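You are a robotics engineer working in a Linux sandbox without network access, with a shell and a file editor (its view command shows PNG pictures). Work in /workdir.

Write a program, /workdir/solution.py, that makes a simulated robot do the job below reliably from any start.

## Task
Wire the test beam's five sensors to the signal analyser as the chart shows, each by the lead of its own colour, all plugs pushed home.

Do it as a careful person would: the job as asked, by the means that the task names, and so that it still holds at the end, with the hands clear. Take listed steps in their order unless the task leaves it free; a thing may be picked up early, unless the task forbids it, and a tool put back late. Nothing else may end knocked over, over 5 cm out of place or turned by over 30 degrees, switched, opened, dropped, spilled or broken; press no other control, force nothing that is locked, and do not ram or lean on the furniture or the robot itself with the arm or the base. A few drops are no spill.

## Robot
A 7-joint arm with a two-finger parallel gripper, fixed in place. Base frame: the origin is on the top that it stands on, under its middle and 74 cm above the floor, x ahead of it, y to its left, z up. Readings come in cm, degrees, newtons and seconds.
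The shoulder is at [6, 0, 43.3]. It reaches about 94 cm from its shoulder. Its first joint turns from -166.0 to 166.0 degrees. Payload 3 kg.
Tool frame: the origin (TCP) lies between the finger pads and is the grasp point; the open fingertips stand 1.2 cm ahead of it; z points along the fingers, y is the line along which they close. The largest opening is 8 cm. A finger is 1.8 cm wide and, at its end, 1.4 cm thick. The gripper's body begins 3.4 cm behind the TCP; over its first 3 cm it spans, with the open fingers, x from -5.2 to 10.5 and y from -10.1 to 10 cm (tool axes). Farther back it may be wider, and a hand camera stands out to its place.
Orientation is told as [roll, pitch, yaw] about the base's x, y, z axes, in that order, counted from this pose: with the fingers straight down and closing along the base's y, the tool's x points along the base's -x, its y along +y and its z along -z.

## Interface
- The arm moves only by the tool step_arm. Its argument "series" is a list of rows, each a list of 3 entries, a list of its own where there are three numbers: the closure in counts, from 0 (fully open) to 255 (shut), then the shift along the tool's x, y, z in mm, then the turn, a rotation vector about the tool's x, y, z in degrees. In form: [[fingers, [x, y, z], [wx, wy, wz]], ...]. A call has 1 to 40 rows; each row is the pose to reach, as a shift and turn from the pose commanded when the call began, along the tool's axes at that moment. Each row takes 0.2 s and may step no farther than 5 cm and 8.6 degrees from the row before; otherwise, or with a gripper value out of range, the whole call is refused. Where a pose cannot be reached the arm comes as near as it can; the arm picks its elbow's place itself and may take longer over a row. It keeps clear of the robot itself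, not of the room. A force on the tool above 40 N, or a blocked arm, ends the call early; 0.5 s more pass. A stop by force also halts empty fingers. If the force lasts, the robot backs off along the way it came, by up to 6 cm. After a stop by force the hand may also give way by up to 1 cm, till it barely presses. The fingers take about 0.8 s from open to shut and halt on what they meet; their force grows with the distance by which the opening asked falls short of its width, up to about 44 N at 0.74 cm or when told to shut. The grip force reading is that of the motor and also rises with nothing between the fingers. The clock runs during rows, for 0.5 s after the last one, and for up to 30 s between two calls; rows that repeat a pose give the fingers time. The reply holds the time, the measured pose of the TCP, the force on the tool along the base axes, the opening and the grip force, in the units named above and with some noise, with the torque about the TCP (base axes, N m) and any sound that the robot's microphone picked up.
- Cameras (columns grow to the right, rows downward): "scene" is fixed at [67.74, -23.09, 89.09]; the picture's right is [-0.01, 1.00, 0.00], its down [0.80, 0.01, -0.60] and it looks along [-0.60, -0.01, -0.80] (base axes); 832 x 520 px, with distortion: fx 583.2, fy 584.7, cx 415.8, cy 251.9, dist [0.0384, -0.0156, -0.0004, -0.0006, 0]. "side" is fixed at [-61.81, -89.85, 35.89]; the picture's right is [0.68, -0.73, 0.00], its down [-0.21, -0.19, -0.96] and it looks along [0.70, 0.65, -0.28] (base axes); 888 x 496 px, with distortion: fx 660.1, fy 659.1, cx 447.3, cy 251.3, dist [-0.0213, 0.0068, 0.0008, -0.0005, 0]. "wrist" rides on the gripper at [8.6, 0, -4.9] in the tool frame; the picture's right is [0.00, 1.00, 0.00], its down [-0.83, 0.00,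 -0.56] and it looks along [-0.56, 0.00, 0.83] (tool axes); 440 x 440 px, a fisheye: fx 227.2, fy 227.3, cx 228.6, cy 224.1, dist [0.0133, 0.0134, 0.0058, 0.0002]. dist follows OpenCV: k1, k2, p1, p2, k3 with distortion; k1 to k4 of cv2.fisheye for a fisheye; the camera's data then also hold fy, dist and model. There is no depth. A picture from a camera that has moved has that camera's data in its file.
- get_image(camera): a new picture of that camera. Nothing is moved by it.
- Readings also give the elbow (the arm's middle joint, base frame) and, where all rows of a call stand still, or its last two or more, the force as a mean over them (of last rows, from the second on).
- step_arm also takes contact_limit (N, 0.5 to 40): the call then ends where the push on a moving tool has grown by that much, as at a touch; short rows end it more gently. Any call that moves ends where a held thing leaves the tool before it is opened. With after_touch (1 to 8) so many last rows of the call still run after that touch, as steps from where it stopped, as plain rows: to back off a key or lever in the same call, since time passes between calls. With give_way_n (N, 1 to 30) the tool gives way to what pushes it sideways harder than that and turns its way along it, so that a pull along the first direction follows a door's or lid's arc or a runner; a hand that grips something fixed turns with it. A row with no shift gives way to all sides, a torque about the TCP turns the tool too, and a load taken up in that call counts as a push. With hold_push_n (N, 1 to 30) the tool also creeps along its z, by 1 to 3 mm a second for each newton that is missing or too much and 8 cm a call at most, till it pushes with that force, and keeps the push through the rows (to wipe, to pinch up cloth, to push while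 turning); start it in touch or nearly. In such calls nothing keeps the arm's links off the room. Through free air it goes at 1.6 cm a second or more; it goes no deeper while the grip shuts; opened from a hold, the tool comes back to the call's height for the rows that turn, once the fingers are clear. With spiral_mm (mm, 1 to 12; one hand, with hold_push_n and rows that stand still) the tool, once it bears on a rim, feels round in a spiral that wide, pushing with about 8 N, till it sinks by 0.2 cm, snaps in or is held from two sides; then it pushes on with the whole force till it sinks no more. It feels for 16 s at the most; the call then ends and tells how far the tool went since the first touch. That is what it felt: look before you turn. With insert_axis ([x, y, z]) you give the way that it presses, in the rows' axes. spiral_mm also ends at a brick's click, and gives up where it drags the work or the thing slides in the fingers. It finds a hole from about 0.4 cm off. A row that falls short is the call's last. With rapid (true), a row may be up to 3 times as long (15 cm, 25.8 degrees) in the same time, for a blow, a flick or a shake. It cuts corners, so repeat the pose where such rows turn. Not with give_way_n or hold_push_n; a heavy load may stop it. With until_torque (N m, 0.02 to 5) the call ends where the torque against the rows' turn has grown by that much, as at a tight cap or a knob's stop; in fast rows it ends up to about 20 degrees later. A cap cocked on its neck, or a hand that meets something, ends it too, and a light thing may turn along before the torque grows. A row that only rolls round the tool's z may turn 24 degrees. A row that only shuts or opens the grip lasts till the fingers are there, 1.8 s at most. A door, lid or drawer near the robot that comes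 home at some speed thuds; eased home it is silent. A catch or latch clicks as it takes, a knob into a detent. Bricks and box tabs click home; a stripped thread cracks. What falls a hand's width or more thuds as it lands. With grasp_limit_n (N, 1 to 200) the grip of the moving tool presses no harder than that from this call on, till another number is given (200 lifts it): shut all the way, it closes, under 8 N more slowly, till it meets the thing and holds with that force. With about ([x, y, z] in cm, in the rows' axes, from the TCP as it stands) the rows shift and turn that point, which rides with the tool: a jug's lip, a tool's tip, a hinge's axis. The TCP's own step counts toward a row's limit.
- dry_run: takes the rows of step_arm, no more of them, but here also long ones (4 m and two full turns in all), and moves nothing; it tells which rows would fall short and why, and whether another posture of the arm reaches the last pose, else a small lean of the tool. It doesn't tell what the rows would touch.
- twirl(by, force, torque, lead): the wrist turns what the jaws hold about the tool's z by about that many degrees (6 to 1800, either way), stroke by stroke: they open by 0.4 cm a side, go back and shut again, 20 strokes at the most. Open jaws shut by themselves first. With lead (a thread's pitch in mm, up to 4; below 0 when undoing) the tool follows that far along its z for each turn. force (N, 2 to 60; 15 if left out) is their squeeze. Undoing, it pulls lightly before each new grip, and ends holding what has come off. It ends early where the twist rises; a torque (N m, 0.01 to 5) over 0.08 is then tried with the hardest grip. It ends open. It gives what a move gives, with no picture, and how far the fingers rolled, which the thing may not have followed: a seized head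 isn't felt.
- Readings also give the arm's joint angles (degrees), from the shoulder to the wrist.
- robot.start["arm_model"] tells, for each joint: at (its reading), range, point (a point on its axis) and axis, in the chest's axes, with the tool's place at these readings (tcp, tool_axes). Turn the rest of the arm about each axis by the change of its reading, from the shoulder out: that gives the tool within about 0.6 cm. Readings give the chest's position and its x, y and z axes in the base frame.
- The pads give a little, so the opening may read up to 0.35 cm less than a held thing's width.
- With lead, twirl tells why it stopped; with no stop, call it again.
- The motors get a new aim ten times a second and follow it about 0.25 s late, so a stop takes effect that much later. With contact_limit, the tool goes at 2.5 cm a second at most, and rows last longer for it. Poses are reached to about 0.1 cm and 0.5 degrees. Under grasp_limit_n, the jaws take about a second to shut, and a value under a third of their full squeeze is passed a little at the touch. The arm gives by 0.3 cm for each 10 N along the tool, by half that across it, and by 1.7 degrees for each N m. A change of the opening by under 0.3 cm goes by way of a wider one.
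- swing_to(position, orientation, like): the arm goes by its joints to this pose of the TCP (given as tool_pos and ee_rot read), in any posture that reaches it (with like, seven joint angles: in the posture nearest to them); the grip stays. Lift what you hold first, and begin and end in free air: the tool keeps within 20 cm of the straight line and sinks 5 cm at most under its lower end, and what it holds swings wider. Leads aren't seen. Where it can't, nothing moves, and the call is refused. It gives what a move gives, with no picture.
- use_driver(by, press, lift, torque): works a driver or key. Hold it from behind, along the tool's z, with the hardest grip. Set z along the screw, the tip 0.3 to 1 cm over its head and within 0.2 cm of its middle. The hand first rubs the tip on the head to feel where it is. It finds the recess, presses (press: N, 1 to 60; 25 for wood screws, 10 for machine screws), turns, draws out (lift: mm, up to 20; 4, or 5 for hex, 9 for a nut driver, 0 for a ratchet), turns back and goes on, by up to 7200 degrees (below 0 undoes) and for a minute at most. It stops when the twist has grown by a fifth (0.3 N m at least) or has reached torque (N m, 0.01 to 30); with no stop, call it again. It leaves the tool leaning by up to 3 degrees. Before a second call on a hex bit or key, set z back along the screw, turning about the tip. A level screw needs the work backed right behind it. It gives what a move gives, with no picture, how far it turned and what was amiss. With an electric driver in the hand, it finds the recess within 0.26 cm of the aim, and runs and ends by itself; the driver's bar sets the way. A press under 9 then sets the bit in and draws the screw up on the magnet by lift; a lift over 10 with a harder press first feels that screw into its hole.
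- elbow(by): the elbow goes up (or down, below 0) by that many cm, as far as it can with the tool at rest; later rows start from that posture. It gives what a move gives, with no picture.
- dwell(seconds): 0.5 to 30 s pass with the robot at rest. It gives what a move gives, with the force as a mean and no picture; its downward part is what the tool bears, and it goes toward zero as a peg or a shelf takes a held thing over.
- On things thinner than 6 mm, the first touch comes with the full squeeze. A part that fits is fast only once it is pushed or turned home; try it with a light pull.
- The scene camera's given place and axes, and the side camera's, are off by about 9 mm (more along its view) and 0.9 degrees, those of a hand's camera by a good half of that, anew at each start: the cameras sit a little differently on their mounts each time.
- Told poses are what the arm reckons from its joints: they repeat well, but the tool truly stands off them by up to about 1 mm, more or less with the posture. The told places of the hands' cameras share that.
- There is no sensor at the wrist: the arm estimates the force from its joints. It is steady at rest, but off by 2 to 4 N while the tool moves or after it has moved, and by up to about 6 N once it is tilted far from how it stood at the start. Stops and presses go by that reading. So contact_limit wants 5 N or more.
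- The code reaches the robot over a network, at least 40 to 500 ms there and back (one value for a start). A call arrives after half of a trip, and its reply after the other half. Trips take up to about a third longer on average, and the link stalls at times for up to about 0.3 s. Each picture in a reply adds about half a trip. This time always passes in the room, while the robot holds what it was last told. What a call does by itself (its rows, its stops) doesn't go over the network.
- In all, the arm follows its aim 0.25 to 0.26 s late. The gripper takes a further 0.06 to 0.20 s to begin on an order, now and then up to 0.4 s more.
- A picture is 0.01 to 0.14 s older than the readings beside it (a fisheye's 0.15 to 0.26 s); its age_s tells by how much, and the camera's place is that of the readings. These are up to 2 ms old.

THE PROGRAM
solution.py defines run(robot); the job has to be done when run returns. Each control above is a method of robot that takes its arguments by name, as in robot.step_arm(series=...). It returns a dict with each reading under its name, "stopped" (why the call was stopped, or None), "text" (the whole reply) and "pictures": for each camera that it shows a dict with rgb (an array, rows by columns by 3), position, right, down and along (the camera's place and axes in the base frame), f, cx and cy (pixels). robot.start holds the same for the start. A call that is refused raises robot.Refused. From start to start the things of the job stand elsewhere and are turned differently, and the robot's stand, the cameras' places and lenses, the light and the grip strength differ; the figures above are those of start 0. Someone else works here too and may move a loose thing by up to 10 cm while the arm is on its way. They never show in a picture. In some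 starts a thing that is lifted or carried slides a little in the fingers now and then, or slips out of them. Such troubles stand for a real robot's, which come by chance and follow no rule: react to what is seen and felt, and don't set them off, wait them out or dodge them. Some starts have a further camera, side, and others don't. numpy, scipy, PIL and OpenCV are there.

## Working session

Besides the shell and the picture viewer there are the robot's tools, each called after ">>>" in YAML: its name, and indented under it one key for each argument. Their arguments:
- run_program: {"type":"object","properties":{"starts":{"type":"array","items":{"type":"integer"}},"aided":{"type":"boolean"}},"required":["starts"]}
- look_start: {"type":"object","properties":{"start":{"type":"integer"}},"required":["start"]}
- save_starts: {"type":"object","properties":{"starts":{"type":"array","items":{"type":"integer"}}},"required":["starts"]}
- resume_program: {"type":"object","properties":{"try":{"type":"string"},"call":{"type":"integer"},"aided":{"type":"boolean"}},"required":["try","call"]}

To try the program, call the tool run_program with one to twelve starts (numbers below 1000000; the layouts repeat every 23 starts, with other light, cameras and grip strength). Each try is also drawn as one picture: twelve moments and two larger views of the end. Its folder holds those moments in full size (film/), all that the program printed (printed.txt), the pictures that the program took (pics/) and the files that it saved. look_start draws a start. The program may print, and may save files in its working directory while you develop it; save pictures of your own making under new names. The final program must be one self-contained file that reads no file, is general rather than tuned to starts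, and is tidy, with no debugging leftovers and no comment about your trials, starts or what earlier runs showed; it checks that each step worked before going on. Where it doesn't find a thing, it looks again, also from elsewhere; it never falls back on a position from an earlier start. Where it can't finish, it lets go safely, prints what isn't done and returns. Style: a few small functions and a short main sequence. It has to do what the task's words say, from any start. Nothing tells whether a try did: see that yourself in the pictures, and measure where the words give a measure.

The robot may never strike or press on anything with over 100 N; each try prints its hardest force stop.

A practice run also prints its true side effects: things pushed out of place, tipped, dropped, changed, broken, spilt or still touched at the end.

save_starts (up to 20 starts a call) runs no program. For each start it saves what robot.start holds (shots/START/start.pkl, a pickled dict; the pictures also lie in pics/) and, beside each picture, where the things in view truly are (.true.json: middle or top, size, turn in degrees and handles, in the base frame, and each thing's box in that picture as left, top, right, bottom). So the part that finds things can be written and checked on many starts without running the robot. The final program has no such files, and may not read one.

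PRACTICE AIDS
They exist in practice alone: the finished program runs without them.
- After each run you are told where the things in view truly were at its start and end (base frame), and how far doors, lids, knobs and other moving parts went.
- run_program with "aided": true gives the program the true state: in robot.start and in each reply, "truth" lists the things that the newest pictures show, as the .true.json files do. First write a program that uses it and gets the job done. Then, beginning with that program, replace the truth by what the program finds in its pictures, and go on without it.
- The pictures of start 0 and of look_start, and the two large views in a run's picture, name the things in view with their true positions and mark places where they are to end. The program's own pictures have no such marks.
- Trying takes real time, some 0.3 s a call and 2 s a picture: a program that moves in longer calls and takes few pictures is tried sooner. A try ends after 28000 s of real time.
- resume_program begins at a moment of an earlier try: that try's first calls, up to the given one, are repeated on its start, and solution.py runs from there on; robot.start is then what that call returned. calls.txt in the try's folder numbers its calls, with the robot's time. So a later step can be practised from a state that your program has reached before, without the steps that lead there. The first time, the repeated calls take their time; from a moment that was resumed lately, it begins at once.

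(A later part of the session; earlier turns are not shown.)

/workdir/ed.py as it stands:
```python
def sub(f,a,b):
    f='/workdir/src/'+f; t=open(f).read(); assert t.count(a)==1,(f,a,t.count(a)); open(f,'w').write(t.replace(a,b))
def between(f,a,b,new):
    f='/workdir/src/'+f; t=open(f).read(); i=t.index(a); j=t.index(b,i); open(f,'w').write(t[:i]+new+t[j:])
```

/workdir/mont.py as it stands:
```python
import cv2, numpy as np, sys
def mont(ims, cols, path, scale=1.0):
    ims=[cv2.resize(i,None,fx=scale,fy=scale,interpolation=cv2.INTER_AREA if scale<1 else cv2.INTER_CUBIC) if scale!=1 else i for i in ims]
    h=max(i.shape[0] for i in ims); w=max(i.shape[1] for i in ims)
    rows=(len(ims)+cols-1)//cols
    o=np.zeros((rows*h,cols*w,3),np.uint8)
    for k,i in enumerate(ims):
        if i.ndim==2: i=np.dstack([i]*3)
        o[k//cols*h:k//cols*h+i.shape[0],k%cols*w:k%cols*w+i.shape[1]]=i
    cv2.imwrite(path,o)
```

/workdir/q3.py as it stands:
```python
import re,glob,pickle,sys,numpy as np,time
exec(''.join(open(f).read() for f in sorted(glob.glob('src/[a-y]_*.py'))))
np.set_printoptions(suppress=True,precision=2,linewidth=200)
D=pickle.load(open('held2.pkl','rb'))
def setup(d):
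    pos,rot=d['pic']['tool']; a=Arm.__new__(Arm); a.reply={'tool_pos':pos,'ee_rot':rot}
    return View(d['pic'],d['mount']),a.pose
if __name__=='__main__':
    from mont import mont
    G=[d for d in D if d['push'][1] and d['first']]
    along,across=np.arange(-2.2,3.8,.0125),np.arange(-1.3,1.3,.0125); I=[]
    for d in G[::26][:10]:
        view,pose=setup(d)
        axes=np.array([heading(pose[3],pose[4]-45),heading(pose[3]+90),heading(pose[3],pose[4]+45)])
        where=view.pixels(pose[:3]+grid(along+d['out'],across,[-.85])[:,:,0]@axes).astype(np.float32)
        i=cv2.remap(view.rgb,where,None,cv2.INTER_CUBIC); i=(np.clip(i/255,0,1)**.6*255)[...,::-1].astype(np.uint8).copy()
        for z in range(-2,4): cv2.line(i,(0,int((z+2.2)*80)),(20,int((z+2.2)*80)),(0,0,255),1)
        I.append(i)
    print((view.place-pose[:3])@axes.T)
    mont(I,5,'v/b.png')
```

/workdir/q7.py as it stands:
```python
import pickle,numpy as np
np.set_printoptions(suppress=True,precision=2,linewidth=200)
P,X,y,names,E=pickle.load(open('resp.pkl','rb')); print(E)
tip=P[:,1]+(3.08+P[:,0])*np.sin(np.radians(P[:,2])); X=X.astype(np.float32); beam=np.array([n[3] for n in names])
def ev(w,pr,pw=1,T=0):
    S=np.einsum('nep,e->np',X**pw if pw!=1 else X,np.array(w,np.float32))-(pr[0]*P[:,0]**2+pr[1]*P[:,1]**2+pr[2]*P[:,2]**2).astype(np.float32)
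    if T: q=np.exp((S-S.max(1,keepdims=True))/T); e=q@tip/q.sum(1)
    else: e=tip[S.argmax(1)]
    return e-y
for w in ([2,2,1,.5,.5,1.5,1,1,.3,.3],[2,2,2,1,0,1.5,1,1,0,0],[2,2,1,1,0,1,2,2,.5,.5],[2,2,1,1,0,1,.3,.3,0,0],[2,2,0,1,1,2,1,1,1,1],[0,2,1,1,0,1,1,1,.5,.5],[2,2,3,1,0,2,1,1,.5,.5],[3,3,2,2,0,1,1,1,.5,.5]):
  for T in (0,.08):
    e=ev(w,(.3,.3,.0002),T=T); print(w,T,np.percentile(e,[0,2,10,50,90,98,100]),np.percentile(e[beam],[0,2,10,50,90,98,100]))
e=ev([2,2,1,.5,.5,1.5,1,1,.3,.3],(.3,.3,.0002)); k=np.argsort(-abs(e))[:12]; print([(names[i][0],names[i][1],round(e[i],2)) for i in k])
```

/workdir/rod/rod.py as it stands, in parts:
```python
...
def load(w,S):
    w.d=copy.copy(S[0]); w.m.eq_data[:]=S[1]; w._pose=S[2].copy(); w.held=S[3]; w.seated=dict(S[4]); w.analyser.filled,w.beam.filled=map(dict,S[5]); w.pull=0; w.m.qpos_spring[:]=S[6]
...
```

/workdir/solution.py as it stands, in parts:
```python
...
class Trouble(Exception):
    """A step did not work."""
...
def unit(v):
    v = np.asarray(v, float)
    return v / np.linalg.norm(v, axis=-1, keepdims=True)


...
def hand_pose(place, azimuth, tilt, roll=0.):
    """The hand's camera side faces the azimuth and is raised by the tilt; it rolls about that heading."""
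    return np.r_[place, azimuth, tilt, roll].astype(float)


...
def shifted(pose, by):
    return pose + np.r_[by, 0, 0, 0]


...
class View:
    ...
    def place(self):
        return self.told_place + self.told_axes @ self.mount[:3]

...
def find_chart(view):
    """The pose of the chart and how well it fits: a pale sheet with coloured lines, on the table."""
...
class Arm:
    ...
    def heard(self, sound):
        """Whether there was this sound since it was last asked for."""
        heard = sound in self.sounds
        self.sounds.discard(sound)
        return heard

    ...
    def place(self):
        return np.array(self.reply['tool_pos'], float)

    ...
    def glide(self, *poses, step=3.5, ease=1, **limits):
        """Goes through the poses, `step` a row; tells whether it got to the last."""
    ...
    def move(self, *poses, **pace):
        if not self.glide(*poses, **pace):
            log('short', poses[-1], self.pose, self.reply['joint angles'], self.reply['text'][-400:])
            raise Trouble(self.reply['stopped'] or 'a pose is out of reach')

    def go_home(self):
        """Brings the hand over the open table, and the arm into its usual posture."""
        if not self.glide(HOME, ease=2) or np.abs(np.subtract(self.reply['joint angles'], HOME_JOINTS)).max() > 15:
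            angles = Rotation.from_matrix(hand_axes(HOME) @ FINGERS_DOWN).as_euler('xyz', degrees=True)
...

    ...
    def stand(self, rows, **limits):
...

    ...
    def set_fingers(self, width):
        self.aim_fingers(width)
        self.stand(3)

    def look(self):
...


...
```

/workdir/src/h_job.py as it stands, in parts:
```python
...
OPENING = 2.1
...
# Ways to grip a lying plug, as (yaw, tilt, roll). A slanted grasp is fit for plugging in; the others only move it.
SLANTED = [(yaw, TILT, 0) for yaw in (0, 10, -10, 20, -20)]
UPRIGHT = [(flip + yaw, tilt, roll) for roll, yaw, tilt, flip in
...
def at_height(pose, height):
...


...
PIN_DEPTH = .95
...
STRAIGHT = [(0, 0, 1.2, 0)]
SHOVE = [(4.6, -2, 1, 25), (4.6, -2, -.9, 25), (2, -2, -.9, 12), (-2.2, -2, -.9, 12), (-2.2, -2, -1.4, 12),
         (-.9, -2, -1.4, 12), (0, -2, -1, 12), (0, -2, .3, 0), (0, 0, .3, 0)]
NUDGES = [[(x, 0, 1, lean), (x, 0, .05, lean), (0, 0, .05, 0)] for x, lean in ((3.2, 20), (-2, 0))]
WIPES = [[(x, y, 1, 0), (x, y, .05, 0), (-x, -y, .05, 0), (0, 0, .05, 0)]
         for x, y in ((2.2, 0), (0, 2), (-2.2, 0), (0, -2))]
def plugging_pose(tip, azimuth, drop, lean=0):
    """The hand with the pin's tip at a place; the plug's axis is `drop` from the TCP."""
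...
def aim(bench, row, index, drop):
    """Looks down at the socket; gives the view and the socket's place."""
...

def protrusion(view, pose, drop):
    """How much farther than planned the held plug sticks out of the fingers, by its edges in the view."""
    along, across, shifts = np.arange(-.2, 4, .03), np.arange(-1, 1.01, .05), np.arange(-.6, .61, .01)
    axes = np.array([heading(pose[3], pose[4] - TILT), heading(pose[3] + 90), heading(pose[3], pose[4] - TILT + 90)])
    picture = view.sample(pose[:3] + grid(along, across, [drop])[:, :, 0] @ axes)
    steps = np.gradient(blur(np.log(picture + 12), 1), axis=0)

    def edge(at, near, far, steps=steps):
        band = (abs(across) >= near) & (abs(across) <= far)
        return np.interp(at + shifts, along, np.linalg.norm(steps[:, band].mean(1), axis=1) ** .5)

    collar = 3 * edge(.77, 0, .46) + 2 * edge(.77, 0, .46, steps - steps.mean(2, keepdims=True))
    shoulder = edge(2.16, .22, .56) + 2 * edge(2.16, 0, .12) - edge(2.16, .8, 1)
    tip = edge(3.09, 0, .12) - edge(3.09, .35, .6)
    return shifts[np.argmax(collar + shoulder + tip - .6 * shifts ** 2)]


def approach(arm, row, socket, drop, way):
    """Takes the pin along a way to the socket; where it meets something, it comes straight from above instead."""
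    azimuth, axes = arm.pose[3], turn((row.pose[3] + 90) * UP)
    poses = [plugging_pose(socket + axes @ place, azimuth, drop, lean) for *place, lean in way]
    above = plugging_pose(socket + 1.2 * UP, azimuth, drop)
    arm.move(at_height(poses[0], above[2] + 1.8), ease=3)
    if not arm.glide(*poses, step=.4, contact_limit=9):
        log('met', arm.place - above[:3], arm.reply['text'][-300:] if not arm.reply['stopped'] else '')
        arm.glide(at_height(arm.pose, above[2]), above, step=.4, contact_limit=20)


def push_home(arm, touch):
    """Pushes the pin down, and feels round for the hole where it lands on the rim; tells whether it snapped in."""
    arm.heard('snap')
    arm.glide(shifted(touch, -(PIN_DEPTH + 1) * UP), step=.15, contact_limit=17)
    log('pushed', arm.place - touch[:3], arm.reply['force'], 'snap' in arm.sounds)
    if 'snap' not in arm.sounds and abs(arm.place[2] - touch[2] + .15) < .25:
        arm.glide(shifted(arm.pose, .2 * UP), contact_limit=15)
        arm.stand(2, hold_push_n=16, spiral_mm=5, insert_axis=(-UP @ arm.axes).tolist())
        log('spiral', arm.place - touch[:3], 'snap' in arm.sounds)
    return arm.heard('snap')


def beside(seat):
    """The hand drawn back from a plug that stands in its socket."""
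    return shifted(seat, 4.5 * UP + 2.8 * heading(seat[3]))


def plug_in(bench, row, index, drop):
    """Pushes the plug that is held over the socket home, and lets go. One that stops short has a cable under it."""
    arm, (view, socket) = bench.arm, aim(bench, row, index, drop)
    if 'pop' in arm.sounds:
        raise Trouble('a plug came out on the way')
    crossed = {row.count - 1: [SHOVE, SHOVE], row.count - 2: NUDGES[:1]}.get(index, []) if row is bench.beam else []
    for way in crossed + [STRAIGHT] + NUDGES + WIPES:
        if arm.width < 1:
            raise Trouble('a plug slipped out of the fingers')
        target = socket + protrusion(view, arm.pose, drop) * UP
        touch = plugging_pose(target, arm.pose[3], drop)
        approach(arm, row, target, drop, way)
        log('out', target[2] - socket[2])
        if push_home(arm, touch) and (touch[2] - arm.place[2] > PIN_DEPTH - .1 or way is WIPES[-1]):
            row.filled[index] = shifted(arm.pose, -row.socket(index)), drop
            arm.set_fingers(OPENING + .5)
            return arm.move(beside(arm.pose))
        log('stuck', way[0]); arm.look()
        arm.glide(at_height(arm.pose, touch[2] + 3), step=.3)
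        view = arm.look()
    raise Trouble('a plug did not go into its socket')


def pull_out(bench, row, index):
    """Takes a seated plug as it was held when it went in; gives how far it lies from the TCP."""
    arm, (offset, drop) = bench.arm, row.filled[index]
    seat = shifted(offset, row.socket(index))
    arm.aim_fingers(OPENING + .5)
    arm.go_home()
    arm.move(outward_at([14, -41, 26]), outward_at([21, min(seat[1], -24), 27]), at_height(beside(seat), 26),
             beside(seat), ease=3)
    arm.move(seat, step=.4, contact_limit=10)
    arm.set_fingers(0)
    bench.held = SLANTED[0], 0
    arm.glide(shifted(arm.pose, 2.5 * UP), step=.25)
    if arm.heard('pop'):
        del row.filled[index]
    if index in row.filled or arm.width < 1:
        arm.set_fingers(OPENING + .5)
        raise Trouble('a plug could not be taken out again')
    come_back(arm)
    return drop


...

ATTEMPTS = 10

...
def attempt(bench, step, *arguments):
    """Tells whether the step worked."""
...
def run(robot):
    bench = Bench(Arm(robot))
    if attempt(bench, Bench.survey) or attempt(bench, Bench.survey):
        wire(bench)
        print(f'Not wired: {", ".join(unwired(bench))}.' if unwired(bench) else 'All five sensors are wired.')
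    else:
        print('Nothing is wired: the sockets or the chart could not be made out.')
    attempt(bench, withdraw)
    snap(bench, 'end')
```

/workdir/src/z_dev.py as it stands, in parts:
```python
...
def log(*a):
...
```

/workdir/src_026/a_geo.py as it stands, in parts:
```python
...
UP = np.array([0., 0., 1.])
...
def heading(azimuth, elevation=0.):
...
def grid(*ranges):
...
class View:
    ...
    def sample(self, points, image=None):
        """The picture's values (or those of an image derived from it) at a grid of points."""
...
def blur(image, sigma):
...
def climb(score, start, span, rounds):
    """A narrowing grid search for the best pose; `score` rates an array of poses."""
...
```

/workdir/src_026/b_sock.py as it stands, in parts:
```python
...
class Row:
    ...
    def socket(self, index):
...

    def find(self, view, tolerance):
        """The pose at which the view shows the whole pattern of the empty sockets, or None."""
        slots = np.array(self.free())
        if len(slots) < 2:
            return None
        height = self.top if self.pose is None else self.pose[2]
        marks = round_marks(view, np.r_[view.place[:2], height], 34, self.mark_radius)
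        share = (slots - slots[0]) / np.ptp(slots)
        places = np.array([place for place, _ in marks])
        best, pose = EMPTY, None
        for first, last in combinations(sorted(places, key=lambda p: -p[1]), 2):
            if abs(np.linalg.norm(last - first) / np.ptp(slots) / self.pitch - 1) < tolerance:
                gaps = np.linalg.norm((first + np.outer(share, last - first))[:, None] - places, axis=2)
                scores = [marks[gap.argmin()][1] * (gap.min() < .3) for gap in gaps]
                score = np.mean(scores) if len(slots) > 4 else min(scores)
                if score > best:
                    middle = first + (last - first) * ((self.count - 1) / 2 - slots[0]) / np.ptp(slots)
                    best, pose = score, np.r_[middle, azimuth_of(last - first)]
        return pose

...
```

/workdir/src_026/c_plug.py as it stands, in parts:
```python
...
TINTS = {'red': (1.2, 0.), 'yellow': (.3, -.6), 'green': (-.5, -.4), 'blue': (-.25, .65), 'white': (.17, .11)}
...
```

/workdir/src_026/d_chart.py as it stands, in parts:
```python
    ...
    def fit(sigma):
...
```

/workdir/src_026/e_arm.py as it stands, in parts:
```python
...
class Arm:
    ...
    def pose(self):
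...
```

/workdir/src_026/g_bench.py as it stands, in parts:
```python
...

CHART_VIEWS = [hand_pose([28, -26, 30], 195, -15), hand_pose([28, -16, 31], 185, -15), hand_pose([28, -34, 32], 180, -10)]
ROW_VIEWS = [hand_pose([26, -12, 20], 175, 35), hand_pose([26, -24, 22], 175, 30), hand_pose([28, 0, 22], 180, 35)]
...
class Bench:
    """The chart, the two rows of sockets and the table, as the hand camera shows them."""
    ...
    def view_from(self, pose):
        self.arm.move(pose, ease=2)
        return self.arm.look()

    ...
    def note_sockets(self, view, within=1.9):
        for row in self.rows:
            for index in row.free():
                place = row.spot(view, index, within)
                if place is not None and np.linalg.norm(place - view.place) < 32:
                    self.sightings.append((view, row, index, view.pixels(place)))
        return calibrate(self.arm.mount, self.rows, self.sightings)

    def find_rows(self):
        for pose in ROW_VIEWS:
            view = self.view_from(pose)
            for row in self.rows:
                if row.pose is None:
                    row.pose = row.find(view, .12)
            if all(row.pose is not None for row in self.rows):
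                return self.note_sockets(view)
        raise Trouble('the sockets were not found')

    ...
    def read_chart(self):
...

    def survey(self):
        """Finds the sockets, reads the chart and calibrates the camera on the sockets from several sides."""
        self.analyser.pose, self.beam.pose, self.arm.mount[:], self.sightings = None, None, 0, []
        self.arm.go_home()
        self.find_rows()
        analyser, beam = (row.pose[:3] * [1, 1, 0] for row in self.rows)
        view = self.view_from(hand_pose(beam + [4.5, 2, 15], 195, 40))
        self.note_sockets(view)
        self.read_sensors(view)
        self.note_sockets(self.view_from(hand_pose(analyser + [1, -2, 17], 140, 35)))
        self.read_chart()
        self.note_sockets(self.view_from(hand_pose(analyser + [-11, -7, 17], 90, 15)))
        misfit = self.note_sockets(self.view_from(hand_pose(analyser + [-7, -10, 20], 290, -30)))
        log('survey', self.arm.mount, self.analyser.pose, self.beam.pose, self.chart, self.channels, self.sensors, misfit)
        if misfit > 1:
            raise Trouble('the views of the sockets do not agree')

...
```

View /workdir/v/b.png

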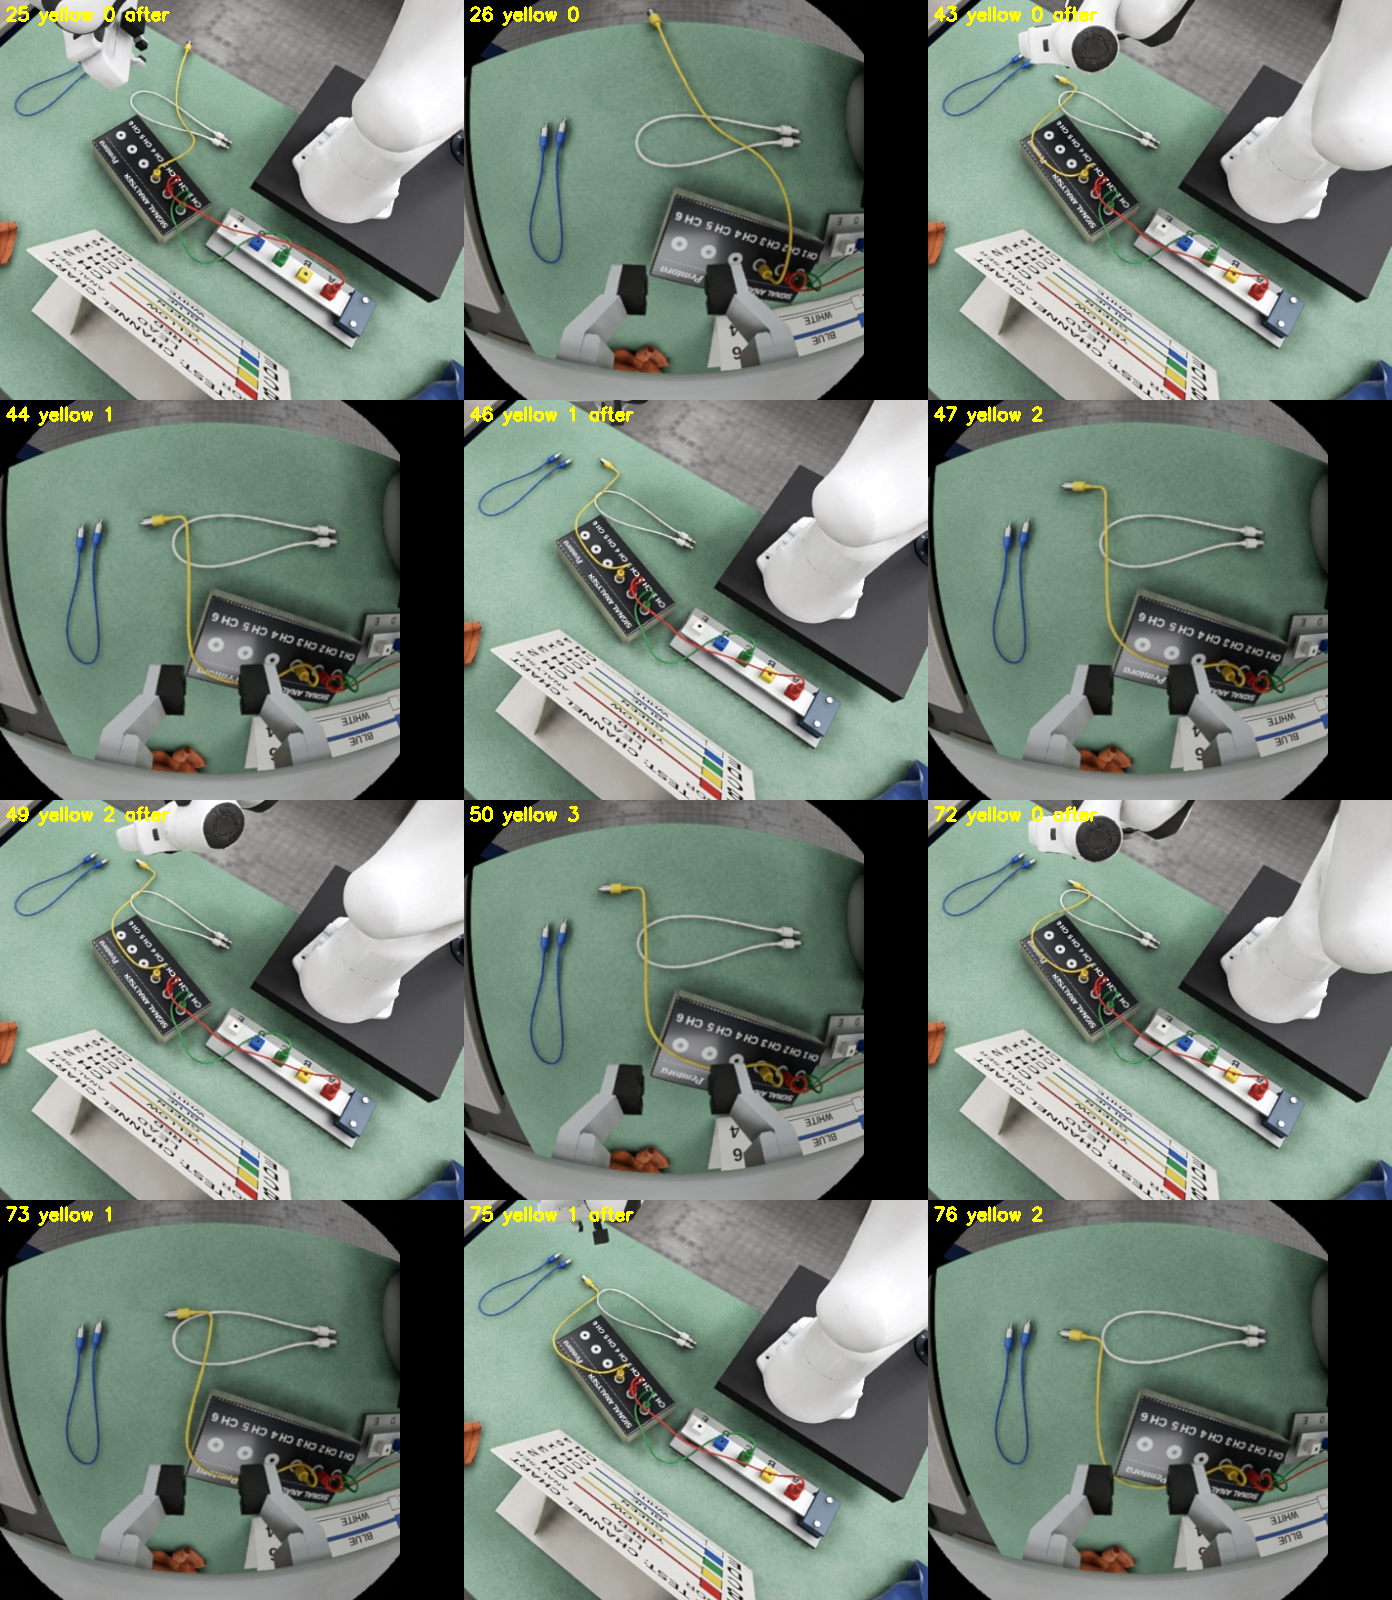

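```bash
cd /workdir; python v5.py 12 027_start122:78,79,81,82,83,84; sed -n '/^40[6-9] /p;/^41[0-2] /p;/^42[7-9] /p;/^43[0-6] /p' runs/027_start122/moves.txt | cut -c1-170
```

```text
406 step_arm {'contact_limit': 7} 962.4 [6.33, -49.46, 1.63] [0.0, 44.9, 65.4] [0.2, 2.0, -0.9] 3.0 [-111, 49, 21, 129, -148, 48, -22]  
407 step_arm  964.0 [6.33, -49.46, 1.62] [0.0, 44.9, 65.4] [-0.5, 0.9, -1.0] 1.26 [-111, 49, 21, 129, -148, 48, -22]  
408 step_arm  965.5 [7.77, -46.37, 7.02] [0.0, 44.9, 65.4] [-0.5, 2.1, -1.8] 1.26 [-112, 38, 24, 139, -144, 47, -22]  
409 step_arm  969.7 [30.45, -46.91, 17.92] [23.5, 18.8, 72.8] [-1.4, 0.8, 0.1] 1.26 [-92, 33, 38, 121, -60, 60, -82]  
410 elbow {'by': 15} 971.1 [30.45, -46.92, 17.95] [23.4, 18.8, 72.7] [-1.0, 2.0, 0.0] 1.26 [-72, 28, 17, 122, -49, 52, -87]  
411 step_arm  977.8 [21.74, 3.06, 17.52] [-0.6, -45.2, -179.7] [0.1, -0.3, 0.2] 1.26 [-68, 6, 71, 168, -2, 55, -173]  
412 dwell {'seconds': 0.5} 978.9 [21.74, 3.07, 17.52] [-0.6, -45.2, -179.7] [-0.2, -0.4, -0.6] 1.26 [-68, 6, 71, 168, -2, 55, -173]  
427 step_arm  1007.6 [23.41, 3.1, 11.69] [-0.1, -44.9, 179.7] [0.4, -0.9, -1.6] 1.26 [-50, 28, 44, 161, -26, 49, -155]  
428 dwell {'seconds': 0.5} 1008.8 [23.41, 3.11, 11.69] [-0.1, -44.9, 179.7] [0.3, -1.4, -1.8] 1.26 [-50, 28, 44, 161, -26, 49, -155]  
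430 step_arm  1010.6 [21.28, 3.14, 11.72] [-0.1, -44.9, 179.7] [1.5, 1.6, 0.7] 1.26 [-51, 26, 44, 164, -27, 47, -155]  
431 step_arm {'contact_limit': 9} 1014.5 [23.34, 3.09, 8.78] [0.2, -45.2, 179.8] [0.4, 0.2, 1.3] 1.26 [-45, 34, 36, 158, -32, 47, -151]  
432 step_arm {'contact_limit': 17} 1017.5 [23.41, 3.12, 7.71] [0.3, -45.4, 179.7] [-0.9, 1.5, 0.7] 1.26 [-43, 37, 34, 157, -34, 46, -150] stopped in row 12: the force on 
433 step_arm  1023.5 [23.36, 3.11, 7.72] [-0.2, -45.0, 180.0] [-1.7, -0.8, 0.8] 2.62 [-43, 36, 34, 157, -34, 46, -150]  
434 step_arm  1025.0 [26.03, 3.11, 12.1] [0.0, -45.0, 180.0] [-0.9, -0.4, -2.8] 2.62 [-50, 28, 45, 157, -25, 53, -156]  
435 step_arm  1030.0 [13.84, -40.9, 26.1] [0.0, -45.2, 120.8] [0.6, 2.7, 1.5] 2.67 [-101, 21, 28, 120, -18, 87, -183]  ['heard: pop']
```

View /workdir/v/b.png

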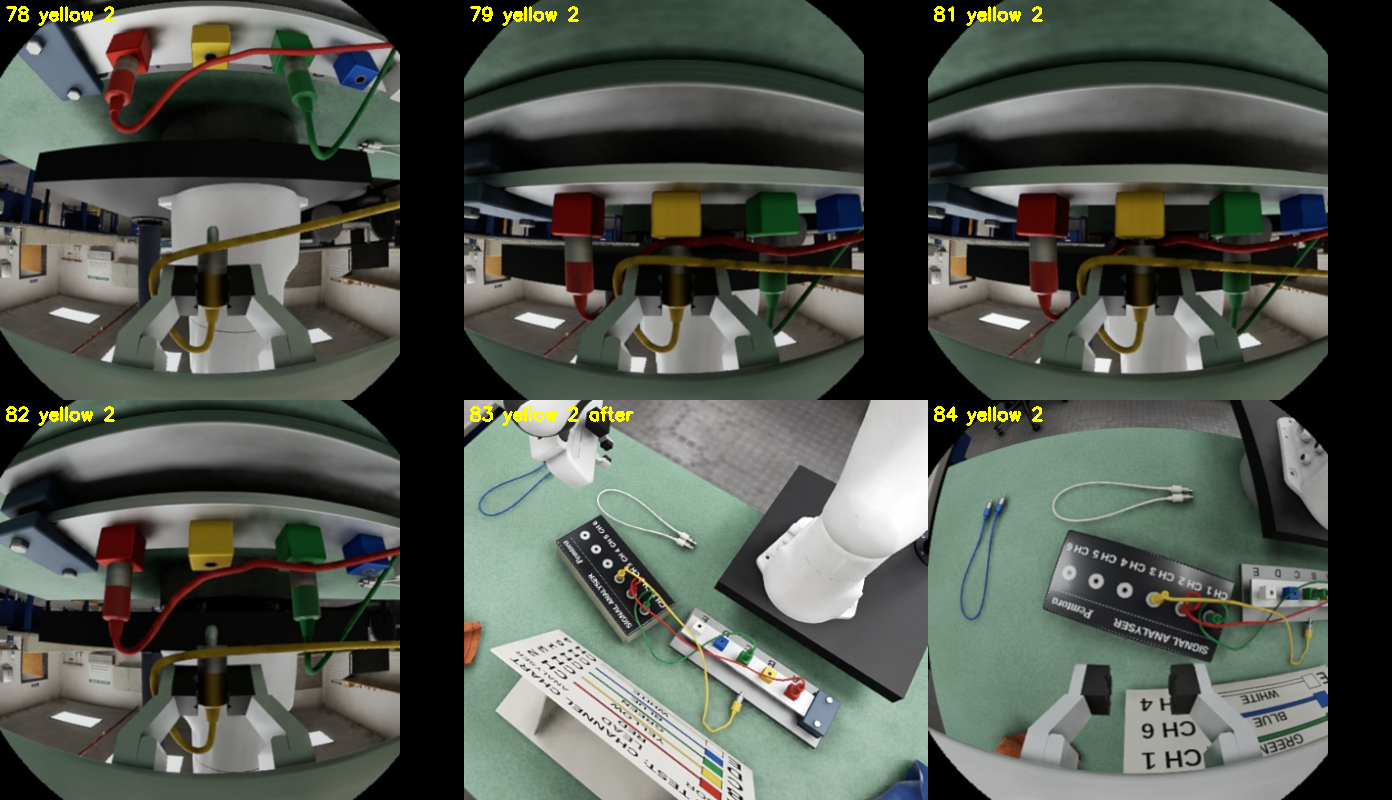

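```bash
cd /workdir; cat > q9.py <<'E'
import pickle,numpy as np,glob
exec(open('q3.py').read().split('if __name__')[0])
exec(open('q7.py').read().split('for w in')[0])
T=pickle.load(open('tru.pkl','rb'))
dd={(d['run'],d['k']):d for d in D}; G=[dd[n[:2]] for n in names]
y=y+np.array([-.04-(.0 if d['run']>'027' else -.07)-d['height'] for d in G])
ok=np.array([d['push'][1] and d['first'] for d in G]); yo=np.array([d['out']+d['push'][0][2]+1.05 for d in G])
old=np.array([protrusion(*setup(d),-.85) for d in G]); print('old',np.percentile((old-yo)[ok],[0,2,10,50,90,98,100]), 'vs truth',np.percentile((old-T[:,0])[ok],[0,2,10,50,90,98,100]))
sh=(2.115+P[:,0])*np.cos(np.radians(P[:,2]))-2.115
def both(w,pr,Tm):
    S=np.einsum('nep,e->np',X,np.array(w,np.float32))-(pr[0]*P[:,0]**2+pr[1]*P[:,1]**2+pr[2]*P[:,2]**2).astype(np.float32)
    q=np.exp((S-S.max(1,keepdims=True))/Tm); q/=q.sum(1,keepdims=True)
    return q@tip-y,q@sh-yo,q@sh-T[:,0]
pc=lambda e:np.percentile(e,[0,2,10,50,90,98,100])
for w in ([2,2,1,.5,.5,1.5,1,1,.3,.3],[2,2,0,1,1,2,1,1,1,1],[2,2,.5,1,1,2,1,1,.5,.5],[1,2,0,1,1,2,1,1,1,1],[2,2,0,0,2,2,1,1,0,0],[2,2,0,2,0,2,1,1,0,0],[2,2,0,2,2,2,1,1,0,0],[2,2,0,1,1,2,2,2,0,0],[2,2,0,1,1,3,1,1,0,0],[2,2,0,1,1,2,1,1,0,0]):
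    a,b,c=both(w,(.3,.3,.0002),.01); print(w,pc(a),a.std().round(3),a[beam].std().round(3),pc(b[ok]),c.std().round(3))
E
python q9.py
```

```text
['rear', 'collar', 'near', 'nearside', 'farside', 'tip', 'bl', 'br', 'pl', 'pr']
old [-0.18 -0.11 -0.07  0.    0.06  0.1   0.25] vs truth [-0.17 -0.12 -0.08 -0.01  0.06  0.1   0.28]
[2, 2, 1, 0.5, 0.5, 1.5, 1, 1, 0.3, 0.3] [-0.57 -0.38 -0.27 -0.07  0.25  0.53  1.23] 0.225 0.18 [-0.17 -0.09 -0.05  0.01  0.08  0.17  0.26] 0.06
[2, 2, 0, 1, 1, 2, 1, 1, 1, 1] [-0.5  -0.37 -0.28 -0.08  0.22  0.75  1.16] 0.23 0.184 [-0.16 -0.09 -0.05  0.01  0.08  0.17  0.23] 0.06
[2, 2, 0.5, 1, 1, 2, 1, 1, 0.5, 0.5] [-0.51 -0.35 -0.28 -0.08  0.23  0.68  1.16] 0.23 0.184 [-0.16 -0.09 -0.05  0.01  0.08  0.17  0.23] 0.06
[1, 2, 0, 1, 1, 2, 1, 1, 1, 1] [-0.5  -0.37 -0.27 -0.08  0.23  0.74  1.16] 0.233 0.183 [-0.17 -0.09 -0.05  0.01  0.08  0.16  0.23] 0.059
[2, 2, 0, 0, 2, 2, 1, 1, 0, 0] [-0.49 -0.36 -0.26 -0.08  0.22  0.75  1.39] 0.251 0.188 [-0.19 -0.1  -0.06 -0.    0.06  0.14  0.22] 0.058
[2, 2, 0, 2, 0, 2, 1, 1, 0, 0] [-0.55 -0.46 -0.29 -0.07  0.29  0.8   1.39] 0.281 0.182 [-0.2  -0.1  -0.06  0.01  0.1   0.19  0.28] 0.071
[2, 2, 0, 2, 2, 2, 1, 1, 0, 0] [-0.51 -0.39 -0.3  -0.08  0.23  0.96  1.68] 0.31 0.222 [-0.16 -0.1  -0.05  0.01  0.08  0.2   0.35] 0.075
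[2, 2, 0, 1, 1, 2, 2, 2, 0, 0] [-0.49 -0.36 -0.27 -0.09  0.19  0.68  1.42] 0.236 0.182 [-0.19 -0.1  -0.06  0.01  0.07  0.17  0.26] 0.058
[2, 2, 0, 1, 1, 3, 1, 1, 0, 0] [-0.57 -0.4  -0.29 -0.09  0.2   0.82  1.42] 0.267 0.194 [-0.19 -0.1  -0.06  0.01  0.08  0.17  0.26] 0.062
[2, 2, 0, 1, 1, 2, 1, 1, 0, 0] [-0.5  -0.36 -0.28 -0.09  0.19  0.77  1.42] 0.251 0.178 [-0.19 -0.1  -0.06  0.01  0.07  0.17  0.26] 0.06
```

```bash
cd /workdir; cp -r src src_027; cat >> src/c_plug.py <<'E'


def rim(along, angles):
    """Points round a held plug, as (along it from the TCP, across, towards the camera)."""
    return np.array([along * UP[::-1] + .665 * heading(90, 90 - angle) for angle in angles])


SHOULDER, TIP = 2.12, 3.08
# The edges of a held plug, as (weight, points, normal): the ends of its body and barrel, the pin's tip, the barrel's sides
HELD_EDGES = [(2, rim(-.565, range(-50, 51, 20)), 0), (2, rim(.875, range(-50, 51, 20)), 0),
              (1, rim(SHOULDER, (-60, -48, -35, 35, 48, 60)), 0), (1, rim(SHOULDER, (-145, -132, -120, 120, 132, 145)), 0),
              (2, np.array([[TIP - .24, 0, 0] + .24 * heading(angle) for angle in range(-45, 46, 15)]), 0),
              (1, grid(np.arange(1.35, 2.1, .14), [-.665], [0])[:, 0, 0], 1),
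              (1, grid(np.arange(1.35, 2.1, .14), [.665], [0])[:, 0, 0], 1)]


def fit_held_plug(view, origin, axes):
    """How far a held plug is shifted along the axes (along it, across, towards the camera), and how it has swivelled."""
    image = np.log(blur(view.rgb, .5) + 12)

    def score(poses):
        cos, sin = np.cos(np.radians(poses[:, 3:])), np.sin(np.radians(poses[:, 3:]))
        total = -poses ** 2 @ [.3, 0, .3, .0002]
        for weight, points, normal in HELD_EDGES:
            along, across, towards = (points[:, k] + poses[:, [k]] for k in range(3))
            places = origin + np.dstack([along * cos - towards * sin, across, along * sin + towards * cos]) @ axes
            step = view.sample(places + .03 * axes[normal], image) - view.sample(places - .03 * axes[normal], image)
            total = total + weight * np.linalg.norm(step.mean(1) / 2.4, axis=1) ** .5
        return total

    poses = grid(np.arange(-.72, .61, .06), [-.1, 0, .1], np.arange(-.6, .8, .15), np.arange(-25, 26, 5)).reshape(-1, 4)
    starts = poses[np.argsort(-score(poses))[:3]]
    return max((climb(score, start, [.06, .06, .15, 4], 3) for start in starts), key=lambda fit: fit[1])[0]
E
cat > q10.py <<'E'
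exec(open('q3.py').read().split('if __name__')[0])
def pin(view,pose,drop=-.85):
    axes=np.array([heading(pose[3],pose[4]-45),heading(pose[3]+90),heading(pose[3],pose[4]+45)])
    along,_,towards,sw=fit_held_plug(view,pose[:3]+drop*axes[2],axes)
    c,s=np.cos(np.radians(sw)),np.sin(np.radians(sw))
    return (SHOULDER+along)*c-towards*s-SHOULDER,(TIP+along)*s+towards*c,sw
t=time.time(); R=np.array([pin(*setup(d)) for d in D]); print((time.time()-t)/len(D))
ok=np.array([d['push'][1] and d['first'] for d in D]); beam=np.array([d['beam'] for d in D]); yo=np.array([d['out']+d['push'][0][2]+1.05 for d in D])
y=np.array([-.04+(.07 if d['run']<'027' else 0)-d['height'] for d in D]); pc=lambda e:np.percentile(e,[0,2,10,50,90,98,100])
print(pc((R[:,0]-yo)[ok]),pc((R[:,1]-y)[ok]),pc((R[:,1]-y)[ok&beam]),(R[:,1]-y)[ok&beam].std(),pc(R[ok,2]))
for c in TINTS:
    m=ok&np.array([d['colour']==c for d in D]); print(c,pc((R[:,1]-y)[m&beam]),pc((R[:,1]-y)[m&~beam]))
for d,r,v in zip(D,R,y):
    if d['spiral'] or not d['first']: print(d['run'],d['k'],d['colour'][0],d['first']*1,d['push'][0][2],d['spiral'] and (d['spiral'][0],d['spiral'][1]*1),r-[0,v,0])
E
python q10.py | sed 's/array//g; s/np.float64//g'
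```

```text
0.10587657956934687
[-0.17 -0.09 -0.04  0.01  0.1   0.17  0.27] [-0.46 -0.36 -0.25 -0.05  0.33  0.88  1.47] [-0.38 -0.32 -0.26 -0.1   0.19  0.63  0.9 ] 0.21726053434704265 [-8.5  -5.   -3.   -1.    3.55  9.11 16.  ]
red [-0.38 -0.37 -0.28 -0.01  0.52  0.76  0.9 ] [-0.39 -0.38 -0.26 -0.05  0.37  1.04  1.42]
yellow [-0.3  -0.3  -0.24 -0.07  0.29  0.62  0.7 ] [-0.34 -0.27 -0.15  0.    0.64  1.18  1.47]
green [-0.32 -0.31 -0.28 -0.14  0.05  0.13  0.15] [-0.36 -0.31 -0.17  0.01  0.17  0.83  0.97]
blue [-0.25 -0.25 -0.23 -0.13  0.04  0.11  0.12] [-0.43 -0.28 -0.1   0.13  0.54  0.95  1.04]
white [-0.28 -0.28 -0.26 -0.05  0.2   0.36  0.46] [-0.46 -0.39 -0.24 -0.05  0.5   0.69  0.76]
026_start47 47 b 1 0.1 (([-0.02, -0.02, -0.84]), 1) [0.22 0.11 4.  ]
026_start57 15 g 1 -0.12 (([-0.36,  0.04, -1.04]), 1) [0.01 0.53 7.5 ]
026_start68 24 y 1 -0.37 (([-0.13, -0.03, -1.16]), 1) [-0.08  0.15 -2.  ]
027_start103 8 g 1 -0.17 (([ 0.02,  0.08, -1.1 ]), 1) [0.06 0.24 6.  ]
027_start103 43 b 1 -0.23 (([ 0.09,  0.05, -1.03]), 1) [0.01 0.16 1.5 ]
027_start110 8 g 1 -0.2 (([-0.06,  0.1 , -0.99]), 1) [0.08 0.21 5.  ]
027_start111 20 r 1 0.0 (([ 0.77,  0.06, -0.88]), 0) [-0.31  0.53  3.  ]
027_start111 22 r 0 0.03 (([ 0.82, -0.2 , -0.88]), 0) [-0.27  0.7   3.5 ]
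027_start111 24 r 0 0.05 (([-0.43,  0.12, -0.91]), 1) [-0.29  0.64  1.5 ]
027_start111 44 b 1 -0.09 (([-0.07,  0.08, -1.05]), 1) [-0.2 -0.1 -3. ]
027_start111 50 b 0 -1.06 None [-0.11 -0.01 -2.  ]
027_start113 24 y 1 -0.08 (([-0.14, -0.05, -1.  ]), 1) [-0.13  0.31  0.5 ]
027_start115 44 w 0 -0.9 None [-0.05 -0.17 -2.  ]
027_start117 12 g 1 -0.02 (([ 0.74,  0.05, -0.92]), 0) [0.15 0.66 2.5 ]
027_start117 14 g 0 -0.01 (([ 0.04,  0.41, -0.84]), 0) [0.1  0.51 1.5 ]
027_start117 16 g 0 -0.47 None [-0.07  1.72 26.  ]
027_start117 18 g 0 -0.54 None [-0.11  1.37 24.  ]
027_start117 20 g 0 -0.55 None [-0.07  1.64 26.  ]
027_start117 22 g 0 -0.51 None [-0.08  1.77 26.5 ]
027_start117 24 g 0 -0.48 None [-0.07  1.81 26.5 ]
027_start122 28 y 1 -0.25 (([-0.37, -0.37, -1.12]), 0) [-0.16 -0.52 -5.  ]
027_start122 30 y 0 -0.47 None [ -0.26  -1.   -17.5 ]
027_start122 32 y 0 -0.53 None [ -0.28  -1.03 -20.  ]
027_start122 34 y 0 -0.51 None [ -0.32  -1.07 -20.  ]
027_start122 36 y 0 -1.02 None [ -0.31  -1.08 -20.  ]
027_start122 38 y 0 -1.33 None [ -0.39  -1.45 -25.  ]
027_start122 40 y 0 -1.26 None [ -0.5  -1.5 -28. ]
027_start122 57 y 1 -0.26 (([-0.31, -0.33, -1.19]), 0) [-0.03 -0.47 -4.5 ]
027_start122 59 y 0 -0.5 None [ -0.26  -1.12 -20.5 ]
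027_start122 61 y 0 -1.31 None [ -0.17  -1.25 -22.5 ]
027_start122 63 y 0 -1.37 None [ -0.38  -1.35 -30.  ]
027_start122 65 y 0 -1.43 None [ -0.38  -1.47 -29.5 ]
027_start122 67 y 0 -1.43 None [ -0.49  -1.69 -31.5 ]
027_start122 69 y 0 -1.83 None [ -0.36  -1.65 -26.5 ]
027_start122 80 y 0 -0.7 None [-0.13 -0.13 -0.5 ]
027_start122 82 y 0 -1.05 None [-0.11 -0.13 -0.5 ]
```

```bash
cd /workdir; cat > q11.py <<'E'
exec(open('q9.py').read().split('for w in ([2')[0])
w=[2,2,0,1,1,2,1,1,0,0]
for pr in ((.3,.3,.0002),(.3,1,.001),(.3,2,.002),(.6,2,.004),(.6,5,.01),(.6,.3,.004)):
    a,b,c=both(w,pr,.01); print(pr,pc(a[beam]),pc(b[ok]),pc(c[ok]),c.std().round(3), [(round(y[i],2),round(a[i]+y[i],2)) for i in range(len(y)) if G[i]['spiral']])
E
python q11.py | sed 's/np.float64//g; s/((/(/g; s/), (/ /g' | cut -c1-330
```

```text
['rear', 'collar', 'near', 'nearside', 'farside', 'tip', 'bl', 'br', 'pl', 'pr']
old [-0.18 -0.11 -0.07  0.    0.06  0.1   0.25] vs truth [-0.17 -0.12 -0.08 -0.01  0.06  0.1   0.28]
(0.3, 0.3, 0.0002) [-0.37 -0.34 -0.29 -0.13  0.11  0.33  0.72] [-0.19 -0.1  -0.06  0.01  0.07  0.17  0.26] [-0.14 -0.1  -0.07 -0.    0.07  0.15  0.24] 0.06 [(0.08 0.21) 0.08 0.24) 0.16 0.11) -0.21 0.03) -0.11 0.15) -0.02 0.12) 0.18 0.31) 0.02 -0.03) 0.08 1.24))]
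(0.3, 1, 0.001) [-0.36 -0.32 -0.26 -0.12  0.1   0.33  0.67] [-0.19 -0.1  -0.06  0.    0.06  0.14  0.23] [-0.14 -0.1  -0.07 -0.01  0.06  0.12  0.18] 0.053 [(0.08 0.2) 0.08 0.21) 0.16 0.11) -0.21 0.04) -0.11 0.14) -0.02 0.12) 0.18 0.23) 0.02 -0.06) 0.08 0.09))]
(0.3, 2, 0.002) [-0.36 -0.31 -0.25 -0.11  0.09  0.28  0.61] [-0.19 -0.09 -0.06  0.01  0.06  0.13  0.23] [-0.14 -0.1  -0.07 -0.    0.06  0.12  0.18] 0.053 [(0.08 0.17) 0.08 0.17) 0.16 0.11) -0.21 0.04) -0.11 0.13) -0.02 0.12) 0.18 0.17) 0.02 -0.06) 0.08 0.08))]
(0.6, 2, 0.004) [-0.32 -0.28 -0.23 -0.11  0.09  0.28  0.57] [-0.18 -0.09 -0.06  0.    0.06  0.13  0.23] [-0.14 -0.1  -0.07 -0.    0.06  0.12  0.17] 0.052 [(0.08 0.15) 0.08 0.11) 0.16 0.11) -0.21 0.01) -0.11 0.13) -0.02 0.11) 0.18 0.17) 0.02 0.01) 0.08 0.08))]
(0.6, 5, 0.01) [-0.32 -0.27 -0.21 -0.08  0.09  0.19  0.27] [-0.16 -0.09 -0.05  0.    0.05  0.1   0.23] [-0.14 -0.09 -0.07 -0.    0.06  0.1   0.18] 0.05 [(0.08 0.14) 0.08 0.07) 0.16 0.12) -0.21 -0.02) -0.11 0.1) -0.02 0.06) 0.18 0.16) 0.02 0.05) 0.08 0.08))]
(0.6, 0.3, 0.004) [-0.35 -0.32 -0.26 -0.11  0.1   0.33  0.57] [-0.18 -0.1  -0.06  0.01  0.07  0.15  0.23] [-0.14 -0.1  -0.07 -0.    0.07  0.13  0.18] 0.055 [(0.08 0.15) 0.08 0.09) 0.16 0.11) -0.21 -0.03) -0.11 0.12) -0.02 0.12) 0.18 0.31) 0.02 0.07) 0.08 0.1))]
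```

```bash
cd /workdir; python - <<'E'
from ed import *
t=open('src/c_plug.py').read(); t=t[:t.index('\n\ndef rim(')]
t+='''

def rim(along, angles):
    """Points round a held plug, as (along it from the TCP, across it, towards the camera)."""
    return np.array([[along, 0, 0] + .665 * heading(90, 90 - angle) for angle in angles])


SHOULDER, TIP = 2.12, 3.08
# The edges of a held plug, as (weight, points, axis that crosses them): the ends of its body, the near and the far
# half of the barrel's end, the pin's tip, the barrel's sides
HELD_EDGES = [(2, rim(-.565, range(-50, 51, 20)), 0), (2, rim(.875, range(-50, 51, 20)), 0),
              (1, rim(SHOULDER, (-60, -48, -35, 35, 48, 60)), 0),
              (1, rim(SHOULDER, (-145, -132, -120, 120, 132, 145)), 0),
              (2, np.array([[TIP - .24, 0, 0] + .24 * heading(angle) for angle in range(-45, 46, 15)]), 0),
              (1, np.linspace([1.35, -.665, 0], [2.05, -.665, 0], 6), 1),
              (1, np.linspace([1.35, .665, 0], [2.05, .665, 0], 6), 1)]


def fit_held_plug(view, origin, axes, trust):
    """A held plug's shifts along the axes, and its swivel; the more trust in the grasp, the more they have to show."""
    image = np.log(blur(view.rgb, .5) + 12)

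    def score(poses):
        cos, sin = np.cos(np.radians(poses[:, 3:])), np.sin(np.radians(poses[:, 3:]))
        total = -trust * poses ** 2 @ [.05, 0, .3, .0004]
        for weight, points, crossing in HELD_EDGES:
            along, across, towards = (points[:, k] + poses[:, [k]] for k in range(3))
            places = origin + np.dstack([along * cos - towards * sin, across, along * sin + towards * cos]) @ axes
            before, behind = (view.sample(places + step * axes[crossing], image) for step in (-.03, .03))
            total = total + weight * np.linalg.norm((behind - before).mean(1) / 2.4, axis=1) ** .5
        return total

    poses = grid(np.arange(-.72, .61, .06), [-.1, 0, .1], np.arange(-.6, .8, .15), range(-25, 26, 5)).reshape(-1, 4)
    starts = poses[np.argsort(-score(poses))[:3]]
    return max((climb(score, start, [.06, .06, .15, 4], 3) for start in starts), key=lambda fit: fit[1])[0]
'''
open('src/c_plug.py','w').write(t)
between('h_job.py','def protrusion(','def approach(','''def grasp_error(arm, view, drop, trust):
    """How much farther than planned the held plug sticks out and its tip lies towards the camera, and its swivel."""
    axes = unit([[1, 0, 1], [0, 1, 0], [1, 0, -1]]) @ arm.axes.T
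    along, _, towards, swivel = fit_held_plug(view, arm.place + drop * axes[2], axes, trust)
    cos, sin, _ = heading(swivel)
    log('error', along, towards, swivel)
    return (SHOULDER + along) * cos - towards * sin - SHOULDER, (TIP + along) * sin + towards * cos, swivel


''')
between('h_job.py','def push_home(','def beside(','''def push_home(arm, touch, feel):
    """Pushes the pin down, and tells whether it landed on the rim; there it can feel round for the hole."""
    arm.heard('snap')
    arm.glide(shifted(touch, -(PIN_DEPTH + 1) * UP), step=.15, contact_limit=17)
    log('pushed', arm.place - touch[:3], arm.reply['force'], 'snap' in arm.sounds)
    on_rim = 'snap' not in arm.sounds and abs(arm.place[2] - touch[2] + .15) < .25
    if on_rim and feel:
        arm.glide(shifted(arm.pose, .2 * UP), contact_limit=15)
        arm.stand(2, hold_push_n=16, spiral_mm=4.5, insert_axis=(-UP @ arm.axes).tolist())
        log('spiral', arm.place - touch[:3], 'snap' in arm.sounds)
    return on_rim


''')
between('h_job.py','def plug_in(','def pull_out(','''def ways_to(bench, row, index):
    """The ways to try, one after the other; the leads of the other sensors run over the last two."""
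    crossed = {row.count - 1: [SHOVE, SHOVE], row.count - 2: NUDGES[:1]}.get(index, []) if row is bench.beam else []
    return crossed + [STRAIGHT] + NUDGES + WIPES


def plug_in(bench, row, index, drop):
    """Pushes the plug that is held over the socket home, and lets go. One that stops short has a cable under it."""
    arm, (view, socket) = bench.arm, aim(bench, row, index, drop)
    if 'pop' in arm.sounds:
        raise Trouble('a plug came out on the way')
    ways, misses = ways_to(bench, row, index), 0
    out, _, swivel = grasp_error(arm, view, drop, 15)
    while ways and misses < 4 and abs(swivel) < 14 and arm.width > 1:
        touch = plugging_pose(socket + out * UP, arm.pose[3], drop)
        approach(arm, row, socket + out * UP, drop, ways[0])
        log('out', out)
        on_rim = push_home(arm, touch, feel=misses > 0)
        if arm.heard('snap') and (touch[2] - arm.place[2] > PIN_DEPTH - .1 or len(ways) == 1):
            row.filled[index] = shifted(arm.pose, -row.socket(index)), drop
            arm.set_fingers(OPENING + .5)
            return arm.move(beside(arm.pose))
        log('stuck', ways[0][0])
        arm.glide(at_height(arm.pose, touch[2] + 3), step=.3)
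        out, aside, swivel = grasp_error(arm, arm.look(), drop, 1)
        if on_rim:
            drop, misses = drop + .85 * aside, misses + 1
        if not on_rim or misses > 1:
            ways.pop(0)
    raise Trouble('a plug did not go into its socket')


''')
sub('h_job.py','(0, 10, -10, 20, -20)]','(0, 10, -10, 20, -20, 30, -30, 40, -40)]')
sub('h_job.py','ATTEMPTS = 10','ATTEMPTS = 16')
sub('h_job.py','if attempt(bench, Bench.survey) or attempt(bench, Bench.survey):','if any(attempt(bench, Bench.survey, ROW_VIEWS[first:]) for first in range(len(ROW_VIEWS))):')
sub('g_bench.py','def find_rows(self):\n        for pose in ROW_VIEWS:','def find_rows(self, poses):\n        for pose in poses:')
sub('g_bench.py','''            for row in self.rows:
                if row.pose is None:
                    row.pose = row.find(view, .12)
''','''            if self.analyser.pose is None:
                self.analyser.pose = self.analyser.find(view, .12)
            if self.analyser.pose is not None:
                self.beam.pose = self.beam.find(view, .12, apart_from=self.analyser)
''')
sub('g_bench.py','if all(row.pose is not None for row in self.rows):','if self.beam.pose is not None:')
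sub('g_bench.py','def survey(self):','def survey(self, first_views):')
sub('g_bench.py','self.find_rows()','self.find_rows(first_views)')
sub('g_bench.py','''        self.arm.move(pose, ease=2)
        return''','''        """The view from the pose, or from as near it as the arm gets."""
        self.arm.glide(pose, ease=2)
        return''')
sub('g_bench.py','hand_pose([28, -16, 31], 185, -15), hand_pose([28, -34, 32], 180, -10)]','hand_pose([33, -21, 31], 185, -12), hand_pose([30, -35, 32], 205, -15)]')
sub('b_sock.py','def find(self, view, tolerance):','def find(self, view, tolerance, apart_from=None):')
sub('b_sock.py','''        share = (slots''','''        if apart_from:
            marks = [mark for mark in marks if np.linalg.norm(mark[0] - apart_from.pose[:3]) > 13]
        share = (slots''')
E
cat > exp/e40.py <<'E'
def run(robot):
    b = Bench(Arm(robot)); arm = b.arm
    b.survey(ROW_VIEWS)
    arm.go_home()
    b.view_from(hand_pose(b.analyser.pose[:3] * [1, 1, 0] + [1, -2, 17], 140, 35)); m = arm.mount.copy()
    for pose in CHART_VIEWS:
        v = b.view_from(pose); c, fit = find_chart(v); log('view', arm.pose - pose, arm.reply['joint angles'], fit, read_chart(v, c) is not None)
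    b.view_from(hand_pose(b.analyser.pose[:3] * [1, 1, 0] + [-11, -7, 17], 90, 15))
    for first in (1, 2):
        attempt(b, Bench.survey, ROW_VIEWS[first:])
E
cat src/[a-y]_*.py exp/e40.py src/z_dev.py > solution.py; python -c "import ast;ast.parse(open('solution.py').read())"
```

```text
(no output)
```

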